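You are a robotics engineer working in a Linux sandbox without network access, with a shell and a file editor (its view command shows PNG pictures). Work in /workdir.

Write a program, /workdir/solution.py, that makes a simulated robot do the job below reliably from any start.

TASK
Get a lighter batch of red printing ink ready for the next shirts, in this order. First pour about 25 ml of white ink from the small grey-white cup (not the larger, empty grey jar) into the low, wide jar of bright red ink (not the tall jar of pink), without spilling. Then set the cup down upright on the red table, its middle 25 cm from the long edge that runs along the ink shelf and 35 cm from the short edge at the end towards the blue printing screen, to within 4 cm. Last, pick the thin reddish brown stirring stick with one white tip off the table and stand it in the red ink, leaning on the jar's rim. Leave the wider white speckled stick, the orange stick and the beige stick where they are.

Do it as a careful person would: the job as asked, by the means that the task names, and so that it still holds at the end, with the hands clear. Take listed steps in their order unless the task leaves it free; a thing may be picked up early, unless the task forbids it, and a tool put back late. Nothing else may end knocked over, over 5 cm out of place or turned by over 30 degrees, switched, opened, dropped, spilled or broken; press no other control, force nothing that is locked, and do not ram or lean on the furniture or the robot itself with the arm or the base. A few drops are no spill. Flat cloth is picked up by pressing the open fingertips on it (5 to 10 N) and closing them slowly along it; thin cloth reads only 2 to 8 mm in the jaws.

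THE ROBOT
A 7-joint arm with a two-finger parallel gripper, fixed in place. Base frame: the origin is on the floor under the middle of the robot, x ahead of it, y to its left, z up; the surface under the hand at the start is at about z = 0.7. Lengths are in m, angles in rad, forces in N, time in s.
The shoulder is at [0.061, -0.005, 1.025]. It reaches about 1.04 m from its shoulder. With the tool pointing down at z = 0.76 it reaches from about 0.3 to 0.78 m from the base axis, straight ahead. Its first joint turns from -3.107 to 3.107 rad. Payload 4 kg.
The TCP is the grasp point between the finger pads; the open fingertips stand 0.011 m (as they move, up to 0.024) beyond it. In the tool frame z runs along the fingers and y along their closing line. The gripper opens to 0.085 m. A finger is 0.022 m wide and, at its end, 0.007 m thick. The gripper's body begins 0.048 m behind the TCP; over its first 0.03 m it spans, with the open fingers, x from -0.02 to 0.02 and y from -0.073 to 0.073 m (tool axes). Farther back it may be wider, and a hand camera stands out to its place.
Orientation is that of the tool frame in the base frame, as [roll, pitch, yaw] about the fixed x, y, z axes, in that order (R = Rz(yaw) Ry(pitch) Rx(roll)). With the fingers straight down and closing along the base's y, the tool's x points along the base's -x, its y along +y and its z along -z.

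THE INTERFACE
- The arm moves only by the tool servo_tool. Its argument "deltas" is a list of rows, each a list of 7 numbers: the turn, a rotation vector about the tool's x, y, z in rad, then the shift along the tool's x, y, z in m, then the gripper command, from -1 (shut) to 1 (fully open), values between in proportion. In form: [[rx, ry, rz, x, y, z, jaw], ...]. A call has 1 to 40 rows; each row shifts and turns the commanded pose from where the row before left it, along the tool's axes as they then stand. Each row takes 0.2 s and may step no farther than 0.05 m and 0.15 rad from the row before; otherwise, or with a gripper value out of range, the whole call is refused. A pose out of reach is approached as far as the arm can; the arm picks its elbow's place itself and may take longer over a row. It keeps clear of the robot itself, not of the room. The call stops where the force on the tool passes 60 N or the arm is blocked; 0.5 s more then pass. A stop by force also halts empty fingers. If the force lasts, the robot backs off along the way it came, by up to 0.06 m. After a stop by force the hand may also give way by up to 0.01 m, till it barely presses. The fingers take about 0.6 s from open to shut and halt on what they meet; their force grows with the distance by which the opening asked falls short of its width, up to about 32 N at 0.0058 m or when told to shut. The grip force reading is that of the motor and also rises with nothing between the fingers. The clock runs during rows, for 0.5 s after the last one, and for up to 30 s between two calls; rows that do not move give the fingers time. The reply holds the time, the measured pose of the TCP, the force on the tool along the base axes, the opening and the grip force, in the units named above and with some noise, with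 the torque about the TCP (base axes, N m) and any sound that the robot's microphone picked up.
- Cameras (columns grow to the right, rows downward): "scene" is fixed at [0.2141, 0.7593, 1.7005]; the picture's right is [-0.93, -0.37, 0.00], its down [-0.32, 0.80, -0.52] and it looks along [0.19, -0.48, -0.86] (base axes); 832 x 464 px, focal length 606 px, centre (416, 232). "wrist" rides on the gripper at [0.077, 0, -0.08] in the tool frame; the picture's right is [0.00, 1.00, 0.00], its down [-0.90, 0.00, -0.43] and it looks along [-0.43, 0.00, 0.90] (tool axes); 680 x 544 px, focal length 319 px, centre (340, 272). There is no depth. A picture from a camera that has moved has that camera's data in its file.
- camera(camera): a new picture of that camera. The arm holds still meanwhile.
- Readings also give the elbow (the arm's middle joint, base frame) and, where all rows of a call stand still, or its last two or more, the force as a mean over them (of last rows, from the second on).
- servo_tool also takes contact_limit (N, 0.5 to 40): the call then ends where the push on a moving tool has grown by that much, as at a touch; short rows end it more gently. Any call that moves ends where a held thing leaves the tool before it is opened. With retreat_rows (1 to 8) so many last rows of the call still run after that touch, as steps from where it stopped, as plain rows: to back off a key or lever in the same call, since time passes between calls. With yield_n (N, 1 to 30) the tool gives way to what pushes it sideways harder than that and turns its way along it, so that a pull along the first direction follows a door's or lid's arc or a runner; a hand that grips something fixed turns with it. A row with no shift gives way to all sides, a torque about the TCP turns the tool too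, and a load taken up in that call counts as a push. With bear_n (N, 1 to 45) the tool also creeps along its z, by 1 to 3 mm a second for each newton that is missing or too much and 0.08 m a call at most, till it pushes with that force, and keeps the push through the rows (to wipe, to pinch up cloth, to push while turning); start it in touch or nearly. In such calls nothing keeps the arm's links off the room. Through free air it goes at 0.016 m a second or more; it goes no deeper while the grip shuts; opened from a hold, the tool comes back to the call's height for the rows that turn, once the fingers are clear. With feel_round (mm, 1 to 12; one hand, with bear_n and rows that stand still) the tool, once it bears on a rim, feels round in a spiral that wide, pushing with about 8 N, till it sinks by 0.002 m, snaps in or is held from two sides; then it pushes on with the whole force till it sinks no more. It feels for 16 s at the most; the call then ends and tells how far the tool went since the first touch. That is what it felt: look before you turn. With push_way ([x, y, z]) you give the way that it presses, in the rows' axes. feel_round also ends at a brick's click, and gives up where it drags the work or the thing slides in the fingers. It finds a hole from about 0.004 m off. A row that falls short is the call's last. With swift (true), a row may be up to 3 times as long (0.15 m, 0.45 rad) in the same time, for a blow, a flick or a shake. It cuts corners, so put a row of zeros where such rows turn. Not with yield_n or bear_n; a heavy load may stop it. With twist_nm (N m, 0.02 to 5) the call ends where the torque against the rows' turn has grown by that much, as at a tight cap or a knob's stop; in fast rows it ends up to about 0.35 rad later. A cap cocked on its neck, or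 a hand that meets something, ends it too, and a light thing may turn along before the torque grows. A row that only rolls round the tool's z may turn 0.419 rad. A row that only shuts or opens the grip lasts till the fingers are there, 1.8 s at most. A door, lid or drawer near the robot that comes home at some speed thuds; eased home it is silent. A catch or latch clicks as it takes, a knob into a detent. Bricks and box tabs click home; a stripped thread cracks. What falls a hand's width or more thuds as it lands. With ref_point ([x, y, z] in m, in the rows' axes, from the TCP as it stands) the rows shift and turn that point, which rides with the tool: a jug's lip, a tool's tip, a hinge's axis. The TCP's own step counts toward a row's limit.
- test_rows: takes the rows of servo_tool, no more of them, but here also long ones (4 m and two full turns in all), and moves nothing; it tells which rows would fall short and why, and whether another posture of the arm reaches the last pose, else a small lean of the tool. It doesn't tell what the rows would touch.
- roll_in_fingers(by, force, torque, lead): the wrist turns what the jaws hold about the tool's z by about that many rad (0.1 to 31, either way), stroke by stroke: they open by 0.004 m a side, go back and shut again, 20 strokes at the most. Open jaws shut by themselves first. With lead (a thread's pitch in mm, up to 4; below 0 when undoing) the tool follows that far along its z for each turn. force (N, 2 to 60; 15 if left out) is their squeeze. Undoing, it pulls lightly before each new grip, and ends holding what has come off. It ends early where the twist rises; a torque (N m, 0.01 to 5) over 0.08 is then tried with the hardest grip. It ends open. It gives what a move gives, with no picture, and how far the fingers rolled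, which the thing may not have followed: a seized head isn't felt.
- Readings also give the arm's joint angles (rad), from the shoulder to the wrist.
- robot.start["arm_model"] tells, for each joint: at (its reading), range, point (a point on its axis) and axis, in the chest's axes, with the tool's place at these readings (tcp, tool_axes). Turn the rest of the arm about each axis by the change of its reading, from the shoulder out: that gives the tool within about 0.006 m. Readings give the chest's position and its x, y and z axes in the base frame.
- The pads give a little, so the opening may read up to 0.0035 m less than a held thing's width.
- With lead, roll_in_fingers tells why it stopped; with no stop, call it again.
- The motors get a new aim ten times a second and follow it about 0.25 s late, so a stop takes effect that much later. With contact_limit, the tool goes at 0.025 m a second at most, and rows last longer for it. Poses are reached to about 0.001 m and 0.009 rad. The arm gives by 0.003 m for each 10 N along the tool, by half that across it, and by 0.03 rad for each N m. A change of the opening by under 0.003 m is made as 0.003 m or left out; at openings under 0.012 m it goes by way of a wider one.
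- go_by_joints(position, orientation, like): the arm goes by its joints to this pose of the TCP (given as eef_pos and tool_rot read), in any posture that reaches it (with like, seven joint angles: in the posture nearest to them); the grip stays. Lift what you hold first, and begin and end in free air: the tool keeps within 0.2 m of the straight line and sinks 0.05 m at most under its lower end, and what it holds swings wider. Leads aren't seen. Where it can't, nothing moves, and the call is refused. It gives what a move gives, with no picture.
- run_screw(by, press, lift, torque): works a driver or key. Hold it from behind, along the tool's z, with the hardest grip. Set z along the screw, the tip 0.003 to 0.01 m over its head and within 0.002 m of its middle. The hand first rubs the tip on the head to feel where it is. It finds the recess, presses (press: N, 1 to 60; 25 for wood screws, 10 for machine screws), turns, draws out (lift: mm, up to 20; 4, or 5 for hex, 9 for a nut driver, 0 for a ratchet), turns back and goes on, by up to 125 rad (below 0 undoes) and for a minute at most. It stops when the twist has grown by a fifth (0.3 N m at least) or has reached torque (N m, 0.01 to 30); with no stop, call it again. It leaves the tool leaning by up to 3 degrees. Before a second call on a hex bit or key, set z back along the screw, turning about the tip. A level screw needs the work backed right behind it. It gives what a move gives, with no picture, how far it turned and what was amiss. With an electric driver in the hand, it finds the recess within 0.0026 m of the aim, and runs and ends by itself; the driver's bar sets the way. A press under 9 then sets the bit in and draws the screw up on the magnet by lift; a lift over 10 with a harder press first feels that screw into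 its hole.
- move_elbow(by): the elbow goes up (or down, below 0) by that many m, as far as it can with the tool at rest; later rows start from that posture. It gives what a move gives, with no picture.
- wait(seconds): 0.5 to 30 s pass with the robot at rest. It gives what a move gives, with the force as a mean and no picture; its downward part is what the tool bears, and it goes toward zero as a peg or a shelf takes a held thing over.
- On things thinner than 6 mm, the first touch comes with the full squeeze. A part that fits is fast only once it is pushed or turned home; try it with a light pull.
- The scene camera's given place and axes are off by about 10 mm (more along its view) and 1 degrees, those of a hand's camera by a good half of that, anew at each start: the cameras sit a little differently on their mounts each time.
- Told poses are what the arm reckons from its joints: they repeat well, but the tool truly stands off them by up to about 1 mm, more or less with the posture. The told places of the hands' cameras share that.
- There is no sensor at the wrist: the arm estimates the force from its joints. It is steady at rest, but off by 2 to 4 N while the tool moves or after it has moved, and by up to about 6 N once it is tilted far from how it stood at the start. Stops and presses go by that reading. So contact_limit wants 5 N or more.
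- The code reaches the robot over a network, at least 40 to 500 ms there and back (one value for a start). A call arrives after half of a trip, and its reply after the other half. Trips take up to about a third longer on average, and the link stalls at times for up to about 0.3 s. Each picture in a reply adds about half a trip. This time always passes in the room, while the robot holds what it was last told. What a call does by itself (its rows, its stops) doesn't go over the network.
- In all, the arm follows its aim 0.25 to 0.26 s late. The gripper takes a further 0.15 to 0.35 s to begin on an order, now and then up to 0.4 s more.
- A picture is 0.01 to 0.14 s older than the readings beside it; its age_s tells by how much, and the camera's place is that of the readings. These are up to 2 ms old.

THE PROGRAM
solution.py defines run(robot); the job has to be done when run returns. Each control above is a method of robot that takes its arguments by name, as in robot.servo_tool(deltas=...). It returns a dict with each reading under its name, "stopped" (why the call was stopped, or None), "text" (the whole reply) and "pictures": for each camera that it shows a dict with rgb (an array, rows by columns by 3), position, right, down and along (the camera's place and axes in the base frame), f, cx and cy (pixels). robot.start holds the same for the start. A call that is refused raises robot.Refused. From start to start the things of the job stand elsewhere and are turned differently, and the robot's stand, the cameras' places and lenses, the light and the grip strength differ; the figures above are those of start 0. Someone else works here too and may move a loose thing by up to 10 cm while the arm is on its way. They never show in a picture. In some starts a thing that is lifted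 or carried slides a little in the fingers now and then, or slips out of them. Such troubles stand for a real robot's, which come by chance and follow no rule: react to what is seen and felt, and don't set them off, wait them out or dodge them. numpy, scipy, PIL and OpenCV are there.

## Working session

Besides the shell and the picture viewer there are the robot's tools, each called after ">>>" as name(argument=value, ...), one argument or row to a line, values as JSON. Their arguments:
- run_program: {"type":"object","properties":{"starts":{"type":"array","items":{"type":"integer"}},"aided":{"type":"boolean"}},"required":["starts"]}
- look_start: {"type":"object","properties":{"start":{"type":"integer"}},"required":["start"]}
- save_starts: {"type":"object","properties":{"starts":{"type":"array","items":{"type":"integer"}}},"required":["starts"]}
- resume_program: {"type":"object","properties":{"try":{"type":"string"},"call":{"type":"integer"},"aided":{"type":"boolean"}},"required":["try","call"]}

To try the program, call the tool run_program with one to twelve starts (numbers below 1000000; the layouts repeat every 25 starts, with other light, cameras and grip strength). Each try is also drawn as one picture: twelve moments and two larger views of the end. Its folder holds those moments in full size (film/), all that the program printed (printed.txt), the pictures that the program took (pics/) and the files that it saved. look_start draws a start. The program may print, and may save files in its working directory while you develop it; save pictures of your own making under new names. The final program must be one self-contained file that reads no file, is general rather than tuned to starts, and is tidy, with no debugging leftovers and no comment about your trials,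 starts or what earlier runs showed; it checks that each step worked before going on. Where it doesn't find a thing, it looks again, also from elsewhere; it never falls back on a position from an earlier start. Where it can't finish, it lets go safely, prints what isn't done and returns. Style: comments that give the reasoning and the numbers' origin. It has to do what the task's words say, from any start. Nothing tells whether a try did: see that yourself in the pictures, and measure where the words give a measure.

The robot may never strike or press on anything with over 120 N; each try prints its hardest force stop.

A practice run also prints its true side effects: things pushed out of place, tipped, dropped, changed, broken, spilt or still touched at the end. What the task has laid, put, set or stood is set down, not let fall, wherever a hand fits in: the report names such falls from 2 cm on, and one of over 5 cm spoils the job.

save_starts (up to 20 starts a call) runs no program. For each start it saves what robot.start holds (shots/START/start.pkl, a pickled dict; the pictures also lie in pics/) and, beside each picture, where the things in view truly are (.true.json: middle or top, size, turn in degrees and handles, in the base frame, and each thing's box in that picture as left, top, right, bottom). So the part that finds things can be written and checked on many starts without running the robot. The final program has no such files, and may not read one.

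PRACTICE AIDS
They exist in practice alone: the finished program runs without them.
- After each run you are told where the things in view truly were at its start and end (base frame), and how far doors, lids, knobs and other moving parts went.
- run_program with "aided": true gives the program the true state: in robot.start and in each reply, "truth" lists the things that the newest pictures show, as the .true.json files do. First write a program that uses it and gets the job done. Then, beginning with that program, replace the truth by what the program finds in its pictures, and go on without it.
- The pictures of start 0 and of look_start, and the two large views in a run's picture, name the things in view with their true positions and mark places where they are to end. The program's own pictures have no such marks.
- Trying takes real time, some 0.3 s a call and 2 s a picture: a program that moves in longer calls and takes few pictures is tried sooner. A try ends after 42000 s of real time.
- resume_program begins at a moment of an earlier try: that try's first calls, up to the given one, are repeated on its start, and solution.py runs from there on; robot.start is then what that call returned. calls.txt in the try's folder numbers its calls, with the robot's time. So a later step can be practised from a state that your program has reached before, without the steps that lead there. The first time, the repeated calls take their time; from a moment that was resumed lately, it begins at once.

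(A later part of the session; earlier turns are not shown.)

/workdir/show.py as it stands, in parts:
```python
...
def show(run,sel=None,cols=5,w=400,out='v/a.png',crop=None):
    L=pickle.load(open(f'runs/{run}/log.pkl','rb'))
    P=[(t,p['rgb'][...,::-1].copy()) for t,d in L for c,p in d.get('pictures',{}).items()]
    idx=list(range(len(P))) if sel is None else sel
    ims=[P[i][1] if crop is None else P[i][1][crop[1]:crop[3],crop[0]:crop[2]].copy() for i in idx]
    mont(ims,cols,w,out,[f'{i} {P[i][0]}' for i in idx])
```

View /workdir/v/a.png

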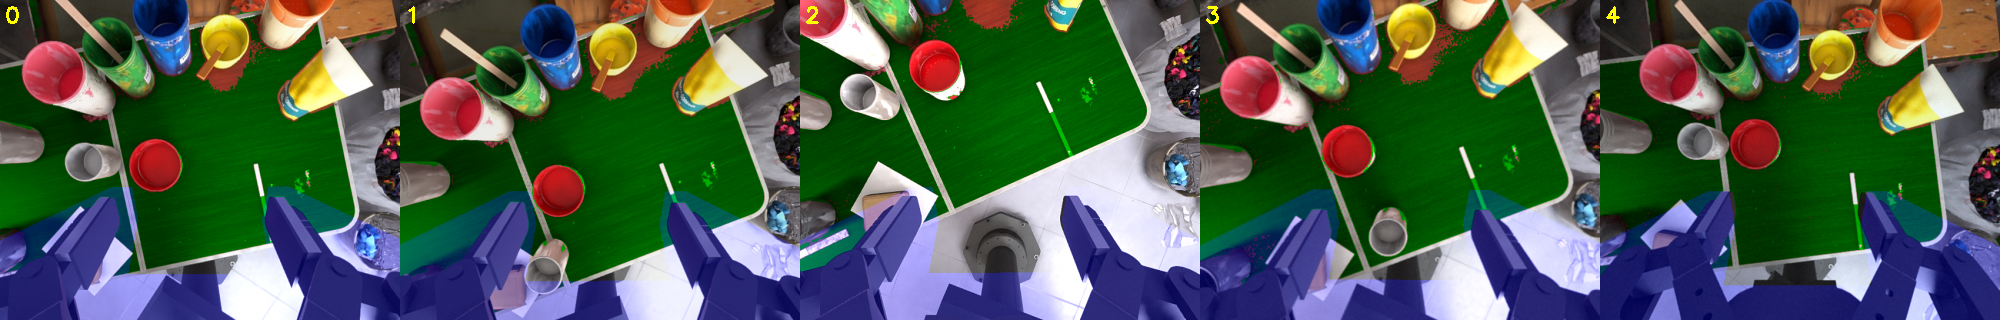

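```bash
cd /workdir && ls -la . src dev runs && cat src/a_head.py && cat src/b_view.py
```

```text
.:
total 80
drwxr-xr-x  9 agent agent 4096 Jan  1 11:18 .
drwxr-xr-x 22 root  root  4096 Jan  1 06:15 ..
drwxr-xr-x  2 agent agent 4096 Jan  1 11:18 dev
-rw-r--r--  1 agent agent  681 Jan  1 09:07 mont.py
drwxr-xr-x  2 agent agent 4096 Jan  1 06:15 pics
drwxr-xr-x 13 agent agent 4096 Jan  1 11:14 runs
drwxr-xr-x 15 agent agent 4096 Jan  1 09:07 shots
-rw-r--r--  1 agent agent  450 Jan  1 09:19 show.py
-rw-r--r--  1 agent agent 3482 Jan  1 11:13 solution.py
drwxr-xr-x  2 agent agent 4096 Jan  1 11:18 src
drwxr-xr-x  3 agent agent 4096 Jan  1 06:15 start0
-rw-r--r--  1 agent agent 1677 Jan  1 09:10 t1.py
-rw-r--r--  1 agent agent  935 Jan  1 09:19 t2.py
-rw-r--r--  1 agent agent 2157 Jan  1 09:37 t3.py
-rw-r--r--  1 agent agent 1029 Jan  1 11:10 t4.py
-rw-r--r--  1 agent agent  985 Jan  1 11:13 t5.py
-rw-r--r--  1 agent agent 1092 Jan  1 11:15 t6.py
-rw-r--r--  1 agent agent 1800 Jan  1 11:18 t7.py
-rw-r--r--  1 agent agent  263 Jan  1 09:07 tr.py
drwxr-xr-x  2 agent agent 4096 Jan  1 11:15 v

dev:
total 40
drwxr-xr-x 2 agent agent 4096 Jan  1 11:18 .
drwxr-xr-x 9 agent agent 4096 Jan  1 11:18 ..
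-rw-r--r-- 1 agent agent 1962 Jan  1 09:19 base.py
-rw-r--r-- 1 agent agent  977 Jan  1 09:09 e1.py
-rw-r--r-- 1 agent agent 2282 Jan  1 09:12 e2.py
-rw-r--r-- 1 agent agent 2206 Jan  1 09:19 e3.py
-rw-r--r-- 1 agent agent 2201 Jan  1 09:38 e4.py
-rw-r--r-- 1 agent agent 1520 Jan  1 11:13 e5.py
-rw-r--r-- 1 agent agent  724 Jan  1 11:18 off.py
-rw-r--r-- 1 agent agent 1286 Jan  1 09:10 vis0.py

runs:
total 52
drwxr-xr-x 13 agent agent 4096 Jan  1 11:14 .
drwxr-xr-x  9 agent agent 4096 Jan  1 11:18 ..
drwxr-xr-x  3 agent agent 4096 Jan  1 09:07 002_start1
drwxr-xr-x  4 agent agent 4096 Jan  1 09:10 003_start0
drwxr-xr-x  4 agent agent 4096 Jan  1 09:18 004_start0
drwxr-xr-x  4 agent agent 4096 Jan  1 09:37 005_start0
drwxr-xr-x  4 agent agent 4096 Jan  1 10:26 006_start0
drwxr-xr-x  4 agent agent 4096 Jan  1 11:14 007_start1
drwxr-xr-x  4 agent agent 4096 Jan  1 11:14 007_start3
drwxr-xr-x  4 agent agent 4096 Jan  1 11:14 007_start4
drwxr-xr-x  4 agent agent 4096 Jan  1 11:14 007_start6
drwxr-xr-x  4 agent agent 4096 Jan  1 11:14 007_start8
drwxr-xr-x  4 agent agent 4096 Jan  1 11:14 007_start9

src:
total 28
drwxr-xr-x 2 agent agent  4096 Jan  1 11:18 .
drwxr-xr-x 9 agent agent  4096 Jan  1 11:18 ..
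-rw-r--r-- 1 agent agent  2051 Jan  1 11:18 a_head.py
-rw-r--r-- 1 agent agent 14171 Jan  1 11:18 b_view.py
"""Pour 25 ml of white ink into the red ink, set the cup down, stand the stick in the jar.

All things are found with the hand camera. Its mounting error is solved for from several
views of the two rims, because the open jaws clear the cup by only 2 mm a side.
Lengths are in m, in the base frame, unless a name or comment says otherwise.
"""
from collections import namedtuple

import cv2
import numpy as np
from scipy import ndimage
from scipy.optimize import least_squares
from scipy.spatial.transform import Rotation

rad = np.radians
UP = np.array([0.0, 0.0, 1.0])

# From the task's words.
TABLE_Z = 0.70
DOSE_ML = 25.0
FROM_SHELF_EDGE = 0.25
FROM_SCREEN_EDGE = 0.35

# The things' own measures: outer radius of the rim and its height over the table.
Vessel = namedtuple("Vessel", "name radius height")
CUP = Vessel("cup", 0.041, 0.094)
JAR = Vessel("red jar", 0.056, 0.085)
CUP_BORE = 0.0385          # inner radius
JAR_BORE = 0.054           # inner radius at the rim
JAR_FLOOR = 0.004          # inner floor over the table
STICK_LENGTH = 0.215
STICK_WIDTH = 0.011
STICK_THICKNESS = 0.004
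TABLE_TRIM = 0.012         # pale metal strip round the red top


class GiveUp(Exception):
    """A step cannot be finished; the message says why."""


def unit(vector):
    return vector / np.linalg.norm(vector)


def heading(angle):
    """Level unit vectors at these angles from the base's x."""
    return np.stack([np.cos(angle), np.sin(angle), np.zeros_like(angle, float)], -1)


def bearing(vector):
    return np.arctan2(vector[1], vector[0])


def wrap(angle):
    return (angle + np.pi) % (2 * np.pi) - np.pi


def at_height(point, z):
    return np.array([point[0], point[1], z])


def level_distance(a, b):
    return np.hypot(a[0] - b[0], a[1] - b[1])


def tool_axes(way, lean):
    """Tool axes with the camera's side towards `way`, the fingers swung that way by `lean`."""
    x = np.cos(lean) * heading(way) + np.sin(lean) * UP
    z = np.sin(lean) * heading(way) - np.cos(lean) * UP
    return np.column_stack([x, np.cross(z, x), z])


# ---------------------------------------------------------------- pictures

class View:
    """One picture with its camera. `mount` is the camera's error (shift and turn in its own
    axes); hand views share one array, so a better estimate improves the earlier ones too."""

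    def __init__(self, picture, mount):
        self.rgb = np.asarray(picture["rgb"], np.float32)
        self.told_place = np.array(picture["position"], float)
        axes = np.column_stack([picture["right"], picture["down"], picture["along"]])
        self.told_axes = Rotation.from_matrix(axes).as_matrix()
        self.focal = picture["f"]
        self.middle = np.array([picture["cx"], picture["cy"]]) - 0.5
        self.mount = mount
        self.open = np.ones(self.rgb.shape[:2], np.float32)   # 0 where the hand is in the way

    def pose(self, mount=None):
        mount = self.mount if mount is None else mount
        return (self.told_place + self.told_axes @ mount[:3],
                self.told_axes @ Rotation.from_rotvec(mount[3:]).as_matrix())

    def project(self, points):
        place, axes = self.pose()
        local = (points - place) @ axes
        return self.middle + self.focal * local[..., :2] / np.maximum(local[..., 2:], 1e-3)

    def rays(self, pixels, mount=None):
        place, axes = self.pose(mount)
        flat = (pixels - self.middle) / self.focal
        return place, np.concatenate([flat, np.ones_like(flat[..., :1])], -1) @ axes.T

    def cast(self, pixels, z, mount=None):
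        """Where these pixels' rays meet the level plane at height z."""
        place, rays = self.rays(pixels, mount)
        return place + rays * (z - place[2]) / np.minimum(rays[..., 2:], -1e-3)

    def sample(self, image, points):
        """The image at a two-dimensional array of points; 0 outside the picture."""
        pixels = np.clip(self.project(points), -9, 9999).astype(np.float32)
        return cv2.remap(image, pixels, None, cv2.INTER_LINEAR)

    def sees(self, points):
        return self.sample(self.open, points) > 0.99

    def hide(self, points):
        """Mark the outline of these points as covered."""
        pixels = np.clip(self.project(points), -3000, 3000).astype(np.int32)
        cv2.fillConvexPoly(self.open, cv2.convexHull(pixels), 0)

    def tints(self):
        """Redness and yellowness as logarithms of colour ratios, which shade leaves alone."""
        red, green, blue = np.log(cv2.GaussianBlur(self.rgb, (0, 0), 0.7) + 1).transpose(2, 0, 1)
        return red - (green + blue) / 2, green - blue

    def table_mask(self):
        # The red top has redness 0.6 to 1.25 (less in glare) and yellowness near 0.13 of that.
        # Red ink is far redder, pink has negative yellowness, wood and orange have much more.
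        redness, yellowness = self.tints()
        mask = (redness > 0.35) & (redness < 1.45) & (abs(yellowness - 0.13 * redness) < 0.1)
        return (mask & (self.rgb[..., 0] > 40)).astype(np.float32)


def level_grid(middle, half, cell, z, axes=np.eye(3)):
    """Points of a level grid; its first index runs along axes[0], its second along axes[1]."""
    first, second = (np.arange(-h, h + cell / 2, cell) for h in np.broadcast_to(half, 2))
    return at_height(middle, z) + first[:, None, None] * axes[0] + second[None, :, None] * axes[1]


def disk(radius):
    return cv2.getStructuringElement(cv2.MORPH_ELLIPSE, (2 * radius + 1, 2 * radius + 1))


def correlate(image, kernel):
    return cv2.filter2D(image.astype(np.float32), -1, kernel.astype(np.float32),
                        borderType=cv2.BORDER_CONSTANT)


# ---------------------------------------------------------------- the table

class Table:
    """The red top as a rectangle. axes[0] runs along it, axes[1] across it away from the robot."""

    def __init__(self, views):
        cell = 0.005
        grid = level_grid(np.zeros(2), 1.5, cell, TABLE_Z)
        red = np.zeros(grid.shape[:2], np.uint8)
        for view in views:
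            red |= view.sample(view.table_mask(), grid) > 0.5
        # Opening drops specks; closing bridges the 2 cm hinge strip between the two halves.
        red = cv2.morphologyEx(red, cv2.MORPH_OPEN, disk(2))
        labels, count = ndimage.label(cv2.morphologyEx(red, cv2.MORPH_CLOSE, disk(4)))
        if not count:
            raise GiveUp("the red table is not in view")
        points = grid[(labels == np.bincount(labels[labels > 0]).argmax()) & (red > 0)]

        def spans(angle):
            low, high = np.percentile(points @ heading(angle + np.array([0, np.pi / 2])).T,
                                      [0.2, 99.8], axis=0)
            return low - TABLE_TRIM, high + TABLE_TRIM

        # The tightest box round the red points lies along the edges.
        angle = min(rad(np.arange(0, 90, 0.5)), key=lambda a: np.prod(np.subtract(*spans(a))))
        low, high = spans(angle)
        if (high - low)[1] > (high - low)[0]:
            angle += np.pi / 2
        if points.mean(0) @ heading(angle + np.pi / 2) < 0:
            angle += np.pi
        low, high = spans(angle)
        self.axes = heading(angle + np.array([0, np.pi / 2]))
        self.middle = at_height((low + high) / 2 @ self.axes, TABLE_Z)
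        self.half = (high - low) / 2

    def point(self, along, across):
        return self.middle + along * self.axes[0] + across * self.axes[1]

    def settle_edge(self, views, axis, side):
        """Move one edge to where red gives way to the pale trim; False if no view shows that."""
        outward, sideways = side * self.axes[axis], self.axes[1 - axis]
        cell, reach = 0.002, 0.04
        grid = level_grid(self.middle + self.half[axis] * outward,
                          (reach, self.half[1 - axis] - 0.06), cell, TABLE_Z, (outward, sideways))
        steps = np.zeros(grid.shape[:2], bool)
        for view in views:
            red = view.sample(view.table_mask(), grid) > 0.5
            pale = view.sample((view.tints()[0] < 0.2).astype(np.float32), grid) > 0.5
            pale &= view.sees(grid) & (view.sample(view.rgb[..., 1], grid) > 90)
            steps[3:-2] |= red[:-5] & red[2:-3] & ~red[3:-2] & pale[5:]
        length = ndimage.maximum_filter1d(steps, 3, axis=0).sum(1) * cell
        if length.max() < 0.15:        # a jar's outline never runs straight for that long
            return False
        shift = length.argmax() * cell - reach + TABLE_TRIM
        self.half[axis] += shift / 2
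        self.middle = self.middle + outward * shift / 2
        return True

    def screen_end(self, views):
        """+1 or -1: the end of axes[0] with the printing screen, a large even patch of sky
        blue (the blue jar is darker, the floor greyer, the rags are ragged); 0 if unseen."""
        best, end = 0, 0
        for view in views:
            redness, yellowness = view.tints()
            green = view.rgb[..., 1]
            rough = cv2.blur(abs(green - cv2.GaussianBlur(green, (0, 0), 2)), (7, 7))
            blue = (redness < -0.18) & (redness > -0.8) & (yellowness < -0.08) & (yellowness > -0.4)
            blue = (blue & (green > 70) & (rough < 3)).astype(np.uint8)
            labels, count = ndimage.label(cv2.morphologyEx(blue, cv2.MORPH_OPEN, disk(5)))
            for label in range(1, count + 1):
                pixels = np.argwhere(labels == label)[:, ::-1]
                along = (view.cast(pixels.mean(0), TABLE_Z) - self.middle) @ self.axes[0]
                if len(pixels) > max(best, 600) and abs(along) > self.half[0]:
                    best, end = len(pixels), int(np.sign(along))
        return end


# ---------------------------------------------------------------- rims

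def rim_scores(view, vessel, grid, cell):
    """For each grid point, how well the vessel's mouth fits there (0 to 1), and the share of
    its rim that is in sight. It needs edges along a ring of its radius, and its colour inside."""
    patch = np.log(view.sample(view.rgb, grid) + 30)
    seen = cv2.erode(view.sees(grid).astype(np.uint8), disk(1))
    first, second = (ndimage.gaussian_filter(patch, (1, 1, 0), order=order)
                     for order in ((1, 0, 0), (0, 1, 0)))
    # Doubling the edge's angle makes light-to-dark and dark-to-light count alike.
    twice = ((first + 1j * second) ** 2).sum(-1) / ((first ** 2 + second ** 2).sum(-1) + 0.03 ** 2)
    reach = int(vessel.radius / cell) + 3
    steps = np.arange(-reach, reach + 1) * cell
    offsets = steps[:, None] + 1j * steps[None]
    ring = np.exp(-0.5 * ((abs(offsets) - vessel.radius) / 0.0015) ** 2)
    ring /= ring.sum()
    share = correlate(seen, ring)
    edges = (correlate(twice.real * seen, ring * np.cos(2 * np.angle(offsets)))
             + correlate(twice.imag * seen, ring * np.sin(2 * np.angle(offsets))))

    redness, yellowness = view.tints()
    if vessel is CUP:
        colour = (abs(redness) < 0.2) & (abs(yellowness) < 0.15) & (view.rgb[..., 1] > 45)
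    else:
        colour = (redness > 1.2) & (yellowness < 0.12)
    inside = abs(offsets) < vessel.radius - 0.004
    filled = (correlate(view.sample(colour.astype(np.float32), grid) * seen, inside)
              / (correlate(seen, inside) + 1))
    # Glare may bleach a good part of the red ink, so half of the mouth in colour is enough.
    filled = np.minimum(filled / 0.5, 1) if vessel is JAR else filled ** 2
    return np.clip(edges, 0, 1) / np.maximum(share, 0.5) * filled, share


def rim_candidates(views, vessel, middle, half, axes=np.eye(3)):
    """Likely places of the rim's middle, best first. Only at its true height do views agree."""
    cell = 0.002
    grid = level_grid(middle, np.add(half, vessel.radius), cell, TABLE_Z + vessel.height, axes)
    total, weight = 0, 0.3
    for view in views:
        score, share = rim_scores(view, vessel, grid, cell)
        # Until the camera's mounting error is known, views may disagree by about 1 cm.
        slack = disk(5 if len(views) > 1 else 0)
        total, weight = total + cv2.dilate(score, slack) * (share > 0.6), weight + (share > 0.6)
    score = cv2.GaussianBlur((total / weight).astype(np.float32), (0, 0), 2 if len(views) > 1 else 0.5)
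    peaks = np.argwhere((score == ndimage.maximum_filter(score, 41)) & (score > 0.15))
    return [(score[i, j], grid[i, j]) for i, j in sorted(peaks, key=lambda p: -score[tuple(p)])[:3]]


def rim_contrast(view, vessel):
    """An image in which the rim is brighter than whatever lies behind it."""
    red, green, blue = view.rgb.transpose(2, 0, 1)
    return (green + blue) / 2 if vessel is CUP else red - green / 2


def strongest_fall(view, image, points):
    """Along each row of points, the pixel where the image falls most steeply, and how steeply."""
    fall = -ndimage.gaussian_filter1d(view.sample(image, points), 3, axis=1, order=1)
    index = fall.argmax(1)
    rows = np.arange(len(points))
    return view.project(points[rows, index]), fall[rows, index]


Rim = namedtuple("Rim", "view pixels middle radius")


def trace_rim(view, vessel, guess):
    """Fit the rim's outer edge near `guess`, at its height; None if no clean circle is there."""
    circle = np.array([guess[0], guess[1], vessel.radius])
    for width in (0.006, 0.003):
        middle = at_height(circle, guess[2])
        outward = heading(rad(np.arange(0, 360, 3.0)))
        # Where the camera looks at the outer wall, the rim has no clean outline.
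        outward = outward[outward @ (view.pose()[0] - middle) < vessel.radius + 0.01]
        points = middle + (circle[2] + np.linspace(-width, width, 61))[:, None] * outward[:, None]
        points = points[view.sees(points).all(1)]
        if len(points) < 35:
            return None
        pixels, _ = strongest_fall(view, rim_contrast(view, vessel), points)
        found = view.cast(pixels, guess[2])[:, :2]

        def misses(c):
            return np.append(np.linalg.norm(found - c[:2], axis=1) - c[2], c[2] - vessel.radius)

        circle = least_squares(misses, circle, loss="cauchy", f_scale=0.0005).x
    good = abs(misses(circle)[:-1]) < 0.0008
    if good.mean() < 0.6 or abs(circle[2] / vessel.radius - 1) > 0.08:
        return None
    return Rim(view, pixels[good], at_height(circle, guess[2]), circle[2])


def find_rim(view, vessel, near, half=0.13):
    """The rim within `half` of `near`; the default covers a thing that was moved by 10 cm."""
    for score, place in rim_candidates([view], vessel, near, half):
        rim = trace_rim(view, vessel, at_height(place, near[2])) if score > 0.25 else None
        if rim:
            return rim
    return None


def solve_mount(sightings):
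    """The hand camera's mounting error, from (vessel, rims) pairs of vessels seen from several
    sides. Returns it, each rim's middle and radius, and the worst view's median miss."""
    def misses(x):
        return [np.linalg.norm(rim.view.cast(rim.pixels, c[2], x[:6])[:, :2] - c[:2], axis=1) - c[3]
                for (_, rims), c in zip(sightings, x[6:].reshape(-1, 4)) for rim in rims]

    start = np.concatenate([np.zeros(6)] + [
        [*rims[-1].middle[:2], TABLE_Z + vessel.height, vessel.radius] for vessel, rims in sightings])
    # The told error is some 6 mm and 0.6 degrees; an edge point is good to about 0.4 mm.
    spread = np.array([0.006] * 3 + [0.012] * 3 + [1, 1, 0.002, 0.001] * len(sightings))
    x = least_squares(lambda x: np.concatenate(misses(x) + [0.0004 * (x - start) / spread]),
                      start, loss="soft_l1", f_scale=0.0004, x_scale=0.001).x
    return x[:6], x[6:].reshape(-1, 4), max(np.median(abs(m)) for m in misses(x))


def hide_hand(view, place, axes, opening):
    """Mark the fingers and the palm in a hand view, from the gripper's told measures."""
    def box(half_x, ys, z):
        return [(x, y, z) for x in (-half_x, half_x) for y in ys]

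    tip = 0.026 - 0.15 * opening
    parts = [box(0.023, (-0.075, 0.075), -0.046) + box(0.023, (-0.075, 0.075), -0.06)]
    for side in (-1, 1):
        parts.append(box(0.013, side * (opening / 2 + np.array([-0.002, 0.01])), tip)
                     + box(0.021, side * (opening / 2 + np.array([-0.008, 0.035])), -0.04))
    for part in parts:
        view.hide(place + np.array(part) @ axes.T)
```

```bash
cd /workdir && cat dev/base.py dev/off.py t7.py t3.py t4.py show.py tr.py; cat dev/e3.py; cat dev/e5.py
```

```text
import pickle, json, time
import numpy as np, cv2
from scipy.spatial.transform import Rotation as Rot
rad=np.radians; VERB=0
def frame(phi, lean):
    c,s=np.cos(phi),np.sin(phi)
    d=np.array([c,s,0.]); up=np.array([0,0,1.])
    x=np.cos(lean)*d+np.sin(lean)*up
    z=np.sin(lean)*d-np.cos(lean)*up
    return np.column_stack([x,np.cross(z,x),z])
CAM=np.array([0.077,0,-0.08])
class Arm:
    def __init__(s,robot):
        s.r=robot; s.jaw=1.0; s.log=[]; s.take(robot.start,'start')
    def take(s,d,tag=''):
        s.d=d
        if 'eef_pos' in d:
            s.p=np.array(d['eef_pos']); s.R=Rot.from_euler('xyz',d['tool_rot']).as_matrix()
        s.log.append((tag,d)); return d
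    def rows(s,poses,v=0.03,w=0.12):
        out=[]; p,R=s.p,s.R
        for p1,R1 in poses:
            rv=Rot.from_matrix(R.T@R1).as_rotvec()
            n=max(1,int(np.ceil(max(np.linalg.norm(p1-p)/v,np.linalg.norm(rv)/w))))
            st=Rot.from_rotvec(rv/n).as_matrix(); dp=(p1-p)/n
            for i in range(n):
                out.append([*map(float,rv/n),*map(float,R.T@dp),s.jaw]); R=R@st
            p=p1
        return out
    def path(s,poses,v=0.03,w=0.12,**kw):
        rows=s.rows(poses,v,w)
        for i in range(0,len(rows),40):
            d=s.take(s.r.servo_tool(deltas=rows[i:i+40],**kw),'move')
            if d['stopped']: print('stopped',d['stopped']); break
        if VERB: print('err mm',np.round((s.p-poses[-1][0])*1e3,1),'q',d['joint angles'],'F',d['contact_force'],'t',d['t'])
        return d
    def go(s,p,R,**kw): return s.path([(np.array(p,float),R)],**kw)
    def grip(s,j):
        s.jaw=j; d=s.take(s.r.servo_tool(deltas=[[0]*6+[j]]),'grip'); print('grip',d['gripper_width'],d['gripper_force']); return d
    def cam(s,c='wrist',tag=''):
        d=s.r.camera(camera=c); s.take(d,'cam '+tag); return d
    def save(s,n='log.pkl'): pickle.dump(s.log,open(n,'wb'))
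def thing(d,n):
    for t in d['truth']:
        if t['name']==n: return t
import pickle,sys,time,glob,os
_ns={}
exec(''.join(open(f).read() for f in sorted(glob.glob('/workdir/src/*.py'))),globals())
def load(run):
    L=pickle.load(open(f'/workdir/runs/{run}/log.pkl','rb')); m=np.zeros(6); V=[]; S=[]; last=None
    for t,d in L:
        if 'eef_pos' in d: last=d
        for c,p in d.get('pictures',{}).items():
            v=View(p,m if c=='wrist' else np.zeros(6)); v.tag=t; v.read=last
            if c=='wrist':
                R=Rotation.from_euler('xyz',last['tool_rot']).as_matrix(); p0=np.array(last['eef_pos']); v.tool=(p0,R)
                if 'hide_hand' in globals(): hide_hand(v,p0,R,last['gripper_width'])
                V.append(v)
            else: S.append(v)
    return V,S,m
import sys; sys.path.insert(0,'dev')
from off import *
from mont import mont
ims=[]
for run in sorted(os.listdir('runs')):
    if not run.startswith('007') or run.endswith('6'): continue
    V,S,m=load(run); T=pickle.load(open(f'runs/{run}/truth.pkl','rb'))
    def rep(tb):
        f=lambda p: np.round([(p-T['O'])@T['U'],(p-T['O'])@T['V']],3)
        return f"{f(tb.point(*tb.half))} {f(tb.point(*-tb.half))} {np.degrees(bearing(tb.axes[0])-bearing(T['U'])):.1f}"
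    t0=time.time(); tb=Table([S[0],V[0]]); print(run,'coarse',rep(tb))
    tb=Table(V[:5]); print('  fine',rep(tb),time.time()-t0)
    ok=[tb.settle_edge(V[:5],a,s) for a in (0,1) for s in (1,-1)]; print('  settled',ok,rep(tb),'screen',tb.screen_end(V[:5]),tb.screen_end(S),time.time()-t0)
    sight=[]
    for ves,tr in ((CUP,T['cup']),(JAR,T['jar'])):
        C=rim_candidates(V[:5],ves,tb.middle,tb.half,tb.axes)
        print('  ',ves.name,[(round(float(s),2),np.round((p-tr)[:2]*1e3).tolist()) for s,p in C],time.time()-t0)
        rims=[find_rim(v,ves,C[0][1]) for v in V]
        print('     ',[None if r is None else (len(r.pixels),*np.round((r.middle-tr)[:2]*1e3).tolist(),round(float(r.radius)*1e3,1)) for r in rims])
        sight.append((ves,[r for r in rims if r]))
    mm,c,w=solve_mount(sight); m[:]=mm
    print('   mount',np.round(mm[:3]*1e3,1),np.round(np.degrees(mm[3:]),2),'cup',np.round((c[0]-[*T['cup'][:2],0.7,0])*1e3,1),'jar',np.round((c[1]-[*T['jar'][:2],0.7,0])*1e3,1),'worst',round(w*1e3,2),time.time()-t0)
    tb=Table(V); ok=[tb.settle_edge(V,a,s) for a in (0,1) for s in (1,-1)]; print('  settled',ok,rep(tb))
    v=V[2]; im=v.rgb[...,::-1].copy(); im[v.table_mask()>0]*=np.float32([0,1.5,0]); im[v.open==0]+=np.float32([80,0,0]); ims.append(np.clip(im,0,255).astype(np.uint8))
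mont(ims,5,400,'v/a.png')
import sys; sys.path.insert(0,'dev')
from vis0 import *
from mont import mont
from scipy.ndimage import gaussian_filter
x0=np.load('v/m0.npy')
def pics(run):
    L=pickle.load(open(f'runs/{run}/log.pkl','rb')); P=[]; last=None
    for t,d in L:
        if 'eef_pos' in d: last=d
        for c,p in d.get('pictures',{}).items(): P.append((t,p,last))
    return P
def fit_inhand(p,m=x0[:8],L=np.radians(35),d0=0.018,verbose=False):
    v=View(p); Rt=v.R0@np.array([[0,1,0],[-0.9029,0,-0.4298],[-0.4298,0,0.9029]]); pt=v.c0-Rt@[0.077,0,-0.08]
    v.fix(m)
    B0=Rt@np.column_stack([[np.cos(L),0,np.sin(L)],[0,-1,0],[np.sin(L),0,-np.cos(L)]]); c0=pt+d0*B0[:,2]
    im=v.rgb.astype(np.float32); g=im[...,1]/(im.sum(-1)+10)*300+0.3*im[...,1]
    th=np.radians(np.r_[-72:73:1.5]); D=np.stack([np.cos(th),np.sin(th),0*th],-1)
    y=np.zeros(3)
    for w in (0.008,0.002):
        rr=0.041+np.linspace(-w,w,101)
        P=c0+(y+rr[None,:,None]*D[:,None])@B0.T
        gr=-gaussian_filter1d(samp(g,v.px(P)),2,axis=1,order=1); e=v.px(P[np.arange(len(th)),gr.argmax(1)])
        d=v.ray(e)@B0; o=(v.c-c0)@B0
        def res(y):
            q=o+d*((y[2]-o[2])/d[:,2:]); return (np.linalg.norm(q[:,:2]-y[:2],axis=1)-0.041)/0.0001
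        y=least_squares(res,y,loss='cauchy',x_scale=0.001).x
    if verbose: print(np.round(y*1e3,2),np.median(np.abs(res(y)))*0.1)
    return v,c0+B0@y,B0
def unwrap(run,sel,r=0.038,out='v/a.png',cols=3,gain=2.5,m=x0[:8],W=600):
    P=pics(run); ims=[]
    for i in sel:
        t,p,d=P[i]; v,c,B=fit_inhand(p,m,verbose=True)
        dep=np.arange(-0.005,0.095,0.00025); a=np.radians(np.arange(-180,180,0.6))
        Q=c+r*(np.cos(a)[None,:,None]*B[:,0]-np.sin(a)[None,:,None]*B[:,1])-dep[:,None,None]*B[:,2]
        g=samp(v.rgb[...,1].astype(np.float32),v.px(Q)); g=np.clip((g-np.median(g))*gain+120,0,255).astype(np.uint8)
        g=cv2.cvtColor(g,cv2.COLOR_GRAY2BGR)
        for k in range(0,10): g[20+40*k,::6]=(0,0,255)
        ims.append((g,f'{i} {t} {np.degrees(np.arccos(B[2,2])):.1f}'))
    mont([i[0] for i in ims],cols,W,out,[i[1] for i in ims])
if __name__=='__main__': unwrap('005_start0',[2,3,6,11,23,24,25,26,27],gain=1.8)
from t3 import *
def fitjar(v,c):
    im=v.rgb.astype(np.float32); g=im[...,0]
    th=np.radians(np.r_[0:360:3.]); D=np.stack([np.cos(th),np.sin(th),0*th],-1)
    return c
def unj(items,r=0.052,out='v/a.png',cols=3,c=np.array([0.4526,0.380,0.786]),W=500):
    ims=[]
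    for run,i in items:
        t,p,d=pics(run)[i]; v=View(p); v.fix(x0[:8])
        a0=np.arctan2(*(c-v.c)[1::-1])
        dep=np.arange(-0.005,0.075,0.00025); a=a0+np.radians(np.arange(-110,110,0.45))
        Q=c+np.stack(np.broadcast_arrays(r*np.cos(a)[None],r*np.sin(a)[None],-dep[:,None]),-1)
        g=np.stack([samp(v.rgb[...,k].astype(np.float32),v.px(Q)) for k in (2,1,0)],-1)
        g=np.clip((g-np.median(g,axis=(0,1)))*3+110,0,255).astype(np.uint8)
        for k in range(0,8): g[20+40*k,::6]=(0,255,0)
        ims.append((g,f'{run[:3]} {i} {t}'))
    mont([i[0] for i in ims],cols,W,out,[i[1] for i in ims])
if __name__=='__main__':
  unj([('005_start0',3),('005_start0',26),('006_start0',3),('006_start0',18),('006_start0',21),('006_start0',27)])
import sys,pickle
from mont import *
def show(run,sel=None,cols=5,w=400,out='v/a.png',crop=None):
    L=pickle.load(open(f'runs/{run}/log.pkl','rb'))
    P=[(t,p['rgb'][...,::-1].copy()) for t,d in L for c,p in d.get('pictures',{}).items()]
    idx=list(range(len(P))) if sel is None else sel
    ims=[P[i][1] if crop is None else P[i][1][crop[1]:crop[3],crop[0]:crop[2]].copy() for i in idx]
    mont(ims,cols,w,out,[f'{i} {P[i][0]}' for i in idx])
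import json,pickle,numpy as np
def truth(s):
    T={}
    for c in ('scene','wrist'):
        for t in json.load(open(f'shots/{s}/pics/000_{c}.true.json'))['things']: T[t['name']]=t
    return T
def start(s): return pickle.load(open(f'shots/{s}/start.pkl','rb'))
def run(robot):
    a=Arm(robot)
    cup=np.array(thing(robot.start,'white mixing cup')['centre']); jar=np.array(thing(robot.start,'red ink jar')['centre'])
    az=np.arctan2(cup[1],cup[0]); L=rad(35)
    try:
        R=frame(az,L); d=np.array([np.cos(az),np.sin(az),0]); up=np.array([0,0,1.])
        g=np.array([cup[0],cup[1],0.794-0.018])
        a.take(robot.go_by_joints(position=list(g+0.2*up-0.035*d),orientation=list(Rot.from_matrix(R).as_euler('xyz'))))
        a.path([(g+0.06*up-0.035*d,R),(g-0.035*d,R)],v=0.02)
        a.go(g,R,v=0.008)
        a.grip(0.8)
        a.go(g+0.11*up,R,v=0.015); a.cam(tag='lifted')
        phi=np.arctan2(jar[1],jar[0])-rad(70); d=np.array([np.cos(phi),np.sin(phi),0])
        def pose(th):
            ax=np.cos(th)*up+np.sin(th)*d; fw=np.cos(th)*d-np.sin(th)*up
            h=max(0,min(0.094*np.cos(th),0.045/max(np.tan(th),1e-3)))+0.014
            lip=np.array([jar[0],jar[1],0.785+h])-0.012*d
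            return lip-0.018*ax-0.039*fw, frame(phi,L-th)
        p,R=pose(0)
        a.go(p-0.09*d,R,v=0.015,w=0.08); a.cam(tag='before')
        a.go(p,R,v=0.015)
        last=0
        for t in (60,64,67,70,73,76):
            a.path([pose(rad(x)) for x in np.linspace(last,t,max(2,int((t-last)/3)+1))[1:]],v=0.01,w=0.06); last=t
            a.cam(tag=f'{t} a'); 
            for k in 'bc':
                a.take(robot.wait(seconds=3)); a.cam(tag=f'{t} {k}')
        a.cam('scene')
        a.take(robot.wait(seconds=15)); a.cam(tag=f'{t} d')
        a.path([pose(rad(x)) for x in np.linspace(last,0,15)[1:]],v=0.02,w=0.1); a.cam(tag='back a')
        a.take(robot.wait(seconds=10)); a.cam(tag='back b')
        a.go(p-0.09*d,R,v=0.015,w=0.08); a.cam(tag='after')
        goal=np.array([0.665,0.269,g[2]]); R=frame(np.arctan2(goal[1],goal[0]),L)
        a.go(goal+0.115*up,R,v=0.015,w=0.08)
        a.go(goal+0.01*up,R,v=0.015)
        a.go(goal-0.004*up,R,v=0.003,contact_limit=6)
        a.grip(1.0); a.cam()
        d=np.array([*R[:2,0],0]); d/=np.linalg.norm(d)
        a.path([(goal-0.04*d,R),(goal-0.04*d+0.15*up,R)],v=0.015)
        R=frame(np.arctan2(jar[1],jar[0]),rad(25.5)); a.go(np.array([jar[0],jar[1],0.98])-R@CAM,R); a.cam()
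    finally: a.save()
def run(robot):
    a=Arm(robot)
    T={t['name']:t for t in robot.start['truth'] if not(t['name']=='stirring stick' and t['centre'][2]>0.71)}
    cup=np.array(T['white mixing cup']['centre']); jar=np.array(T['red ink jar']['centre'])
    tb=T['folding table']; yaw=rad(tb['yaw']); U=np.array([np.cos(yaw),np.sin(yaw),0]); Vv=np.array([-np.sin(yaw),np.cos(yaw),0]); O=np.array(tb['top'])
    stick=O+0.21*U-0.108*Vv
    up=np.array([0,0,1.]); LOOK=np.array([-0.43,0,0.903])
    pickle.dump(dict(cup=cup,jar=jar,U=U,V=Vv,O=O,stick=stick),open('truth.pkl','wb'))
    try:
        mid=O-0.12*U+0.09*Vv; az0=np.arctan2(mid[1],mid[0])
        first=True
        for daz,r,z,lean in ((-50,0.45,1.32,32),(-18,0.58,1.2,25),(12,0.40,1.3,32),(40,0.56,1.2,25)):
            az=az0+rad(daz); R=frame(az,rad(lean)); p=np.array([r*np.cos(az),r*np.sin(az),z])-R@CAM
            if first:
                a.take(robot.go_by_joints(position=list(p),orientation=list(Rot.from_matrix(R).as_euler('xyz')),like=[az,0,0,1.5,0,1.1,0])); first=False; print(a.d['joint angles'],a.d['t'])
            else: a.go(p,R,v=0.045,w=0.14)
            a.cam(tag='survey')
        for name,tgt,vs in (('cup',cup,((-70,25,0.28),(0,12,0.28),(70,25,0.28))),('jar',jar,((0,25,0.28),)),('stick',stick,((0,25,0.22),))):
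          az=np.arctan2(tgt[1],tgt[0])
          for phi,lean,dist in vs:
            R=frame(az+rad(phi),rad(lean)); c=np.array([*tgt[:2],0.794])-R@LOOK*dist
            a.go(c-R@CAM,R,v=0.045,w=0.14); a.cam(tag=name)
    finally: a.save()
```

View /workdir/start0/pics/000_scene.png

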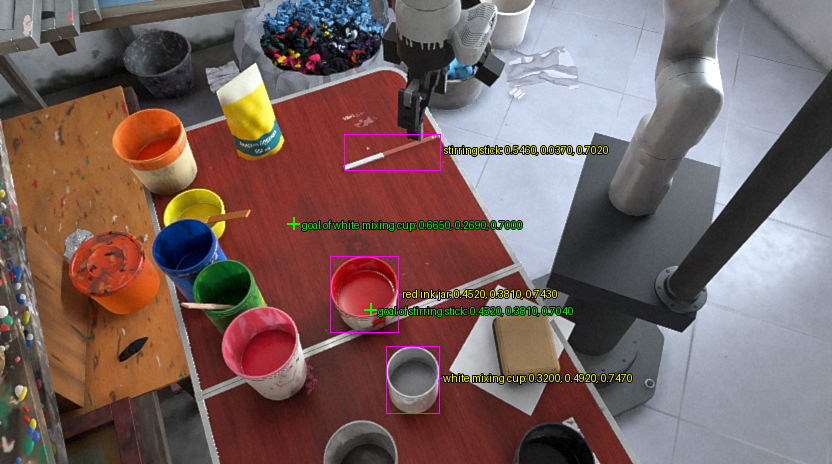

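```bash
cd /workdir && cat mont.py && python -c "
from show import *
show('007_start1',None,4,480)
" && cat shots/1/pics/000_scene.true.json | head -c 5000; ls runs/005_start0 runs/005_start0/film; cat runs/005_start0/printed.txt | tail -20
```

```text
import sys, cv2, numpy as np, json
def mont(files, cols, w, out, labels=None):
    ims=[]
    for i,f in enumerate(files):
        im=cv2.imread(f) if isinstance(f,str) else f
        s=w/im.shape[1]
        im=cv2.resize(im,None,fx=s,fy=s,interpolation=cv2.INTER_AREA if s<1 else cv2.INTER_CUBIC)
        cv2.putText(im,str(labels[i]) if labels is not None else str(i),(5,22),0,0.7,(0,255,255),2)
        ims.append(im)
    h=max(i.shape[0] for i in ims)
    ims=[np.pad(i,((0,h-i.shape[0]),(0,w-i.shape[1]),(0,0))) for i in ims]
    while len(ims)%cols: ims.append(np.zeros_like(ims[0]))
    cv2.imwrite(out,np.vstack([np.hstack(ims[i:i+cols]) for i in range(0,len(ims),cols)]))
{"time_s": 0.0, "things": [{"name": "white mixing cup", "centre": [0.342, 0.516, 0.747], "size": [0.08, 0.08, 0.094], "yaw": -41.0, "tilt": 0, "foot_top_z": [0.7, 0.794], "box": [530, 308, 592, 377]}, {"name": "red ink jar", "centre": [0.418, 0.387, 0.743], "size": [0.112, 0.112, 0.085], "yaw": -141.0, "tilt": 0, "foot_top_z": [0.7, 0.785], "box": [432, 285, 504, 368]}, {"name": "folding table", "top": [0.403, 0.332, 0.7], "size": [0.84, 0.38], "yaw": -45.0}, {"name": "stirring stick", "centre": [0.476, 0.108, 0.702], "size": [0.011, 0.004, 0.215], "yaw": -45.0, "tilt": 90, "foot_top_z": [0.7, 0.704], "box": [323, 237, 344, 318]}]}runs/005_start0:
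calls.txt
film
film.png
log.pkl
pics
printed.txt
solution.py

runs/005_start0/film:
00_0s.png
01_14s.png
02_23s.png
03_38s.png
04_50s.png
05_58s.png
06_69s.png
07_78s.png
08_88s.png
09_119s.png
10_128s.png
11_140s.png
grip 0.0795 19.0
stopped stopped in row 5: the force on the tool changed by as much as was asked; the commanded pose now lies on the row's line, as far along as the tool got
grip 0.0851 0.0
```

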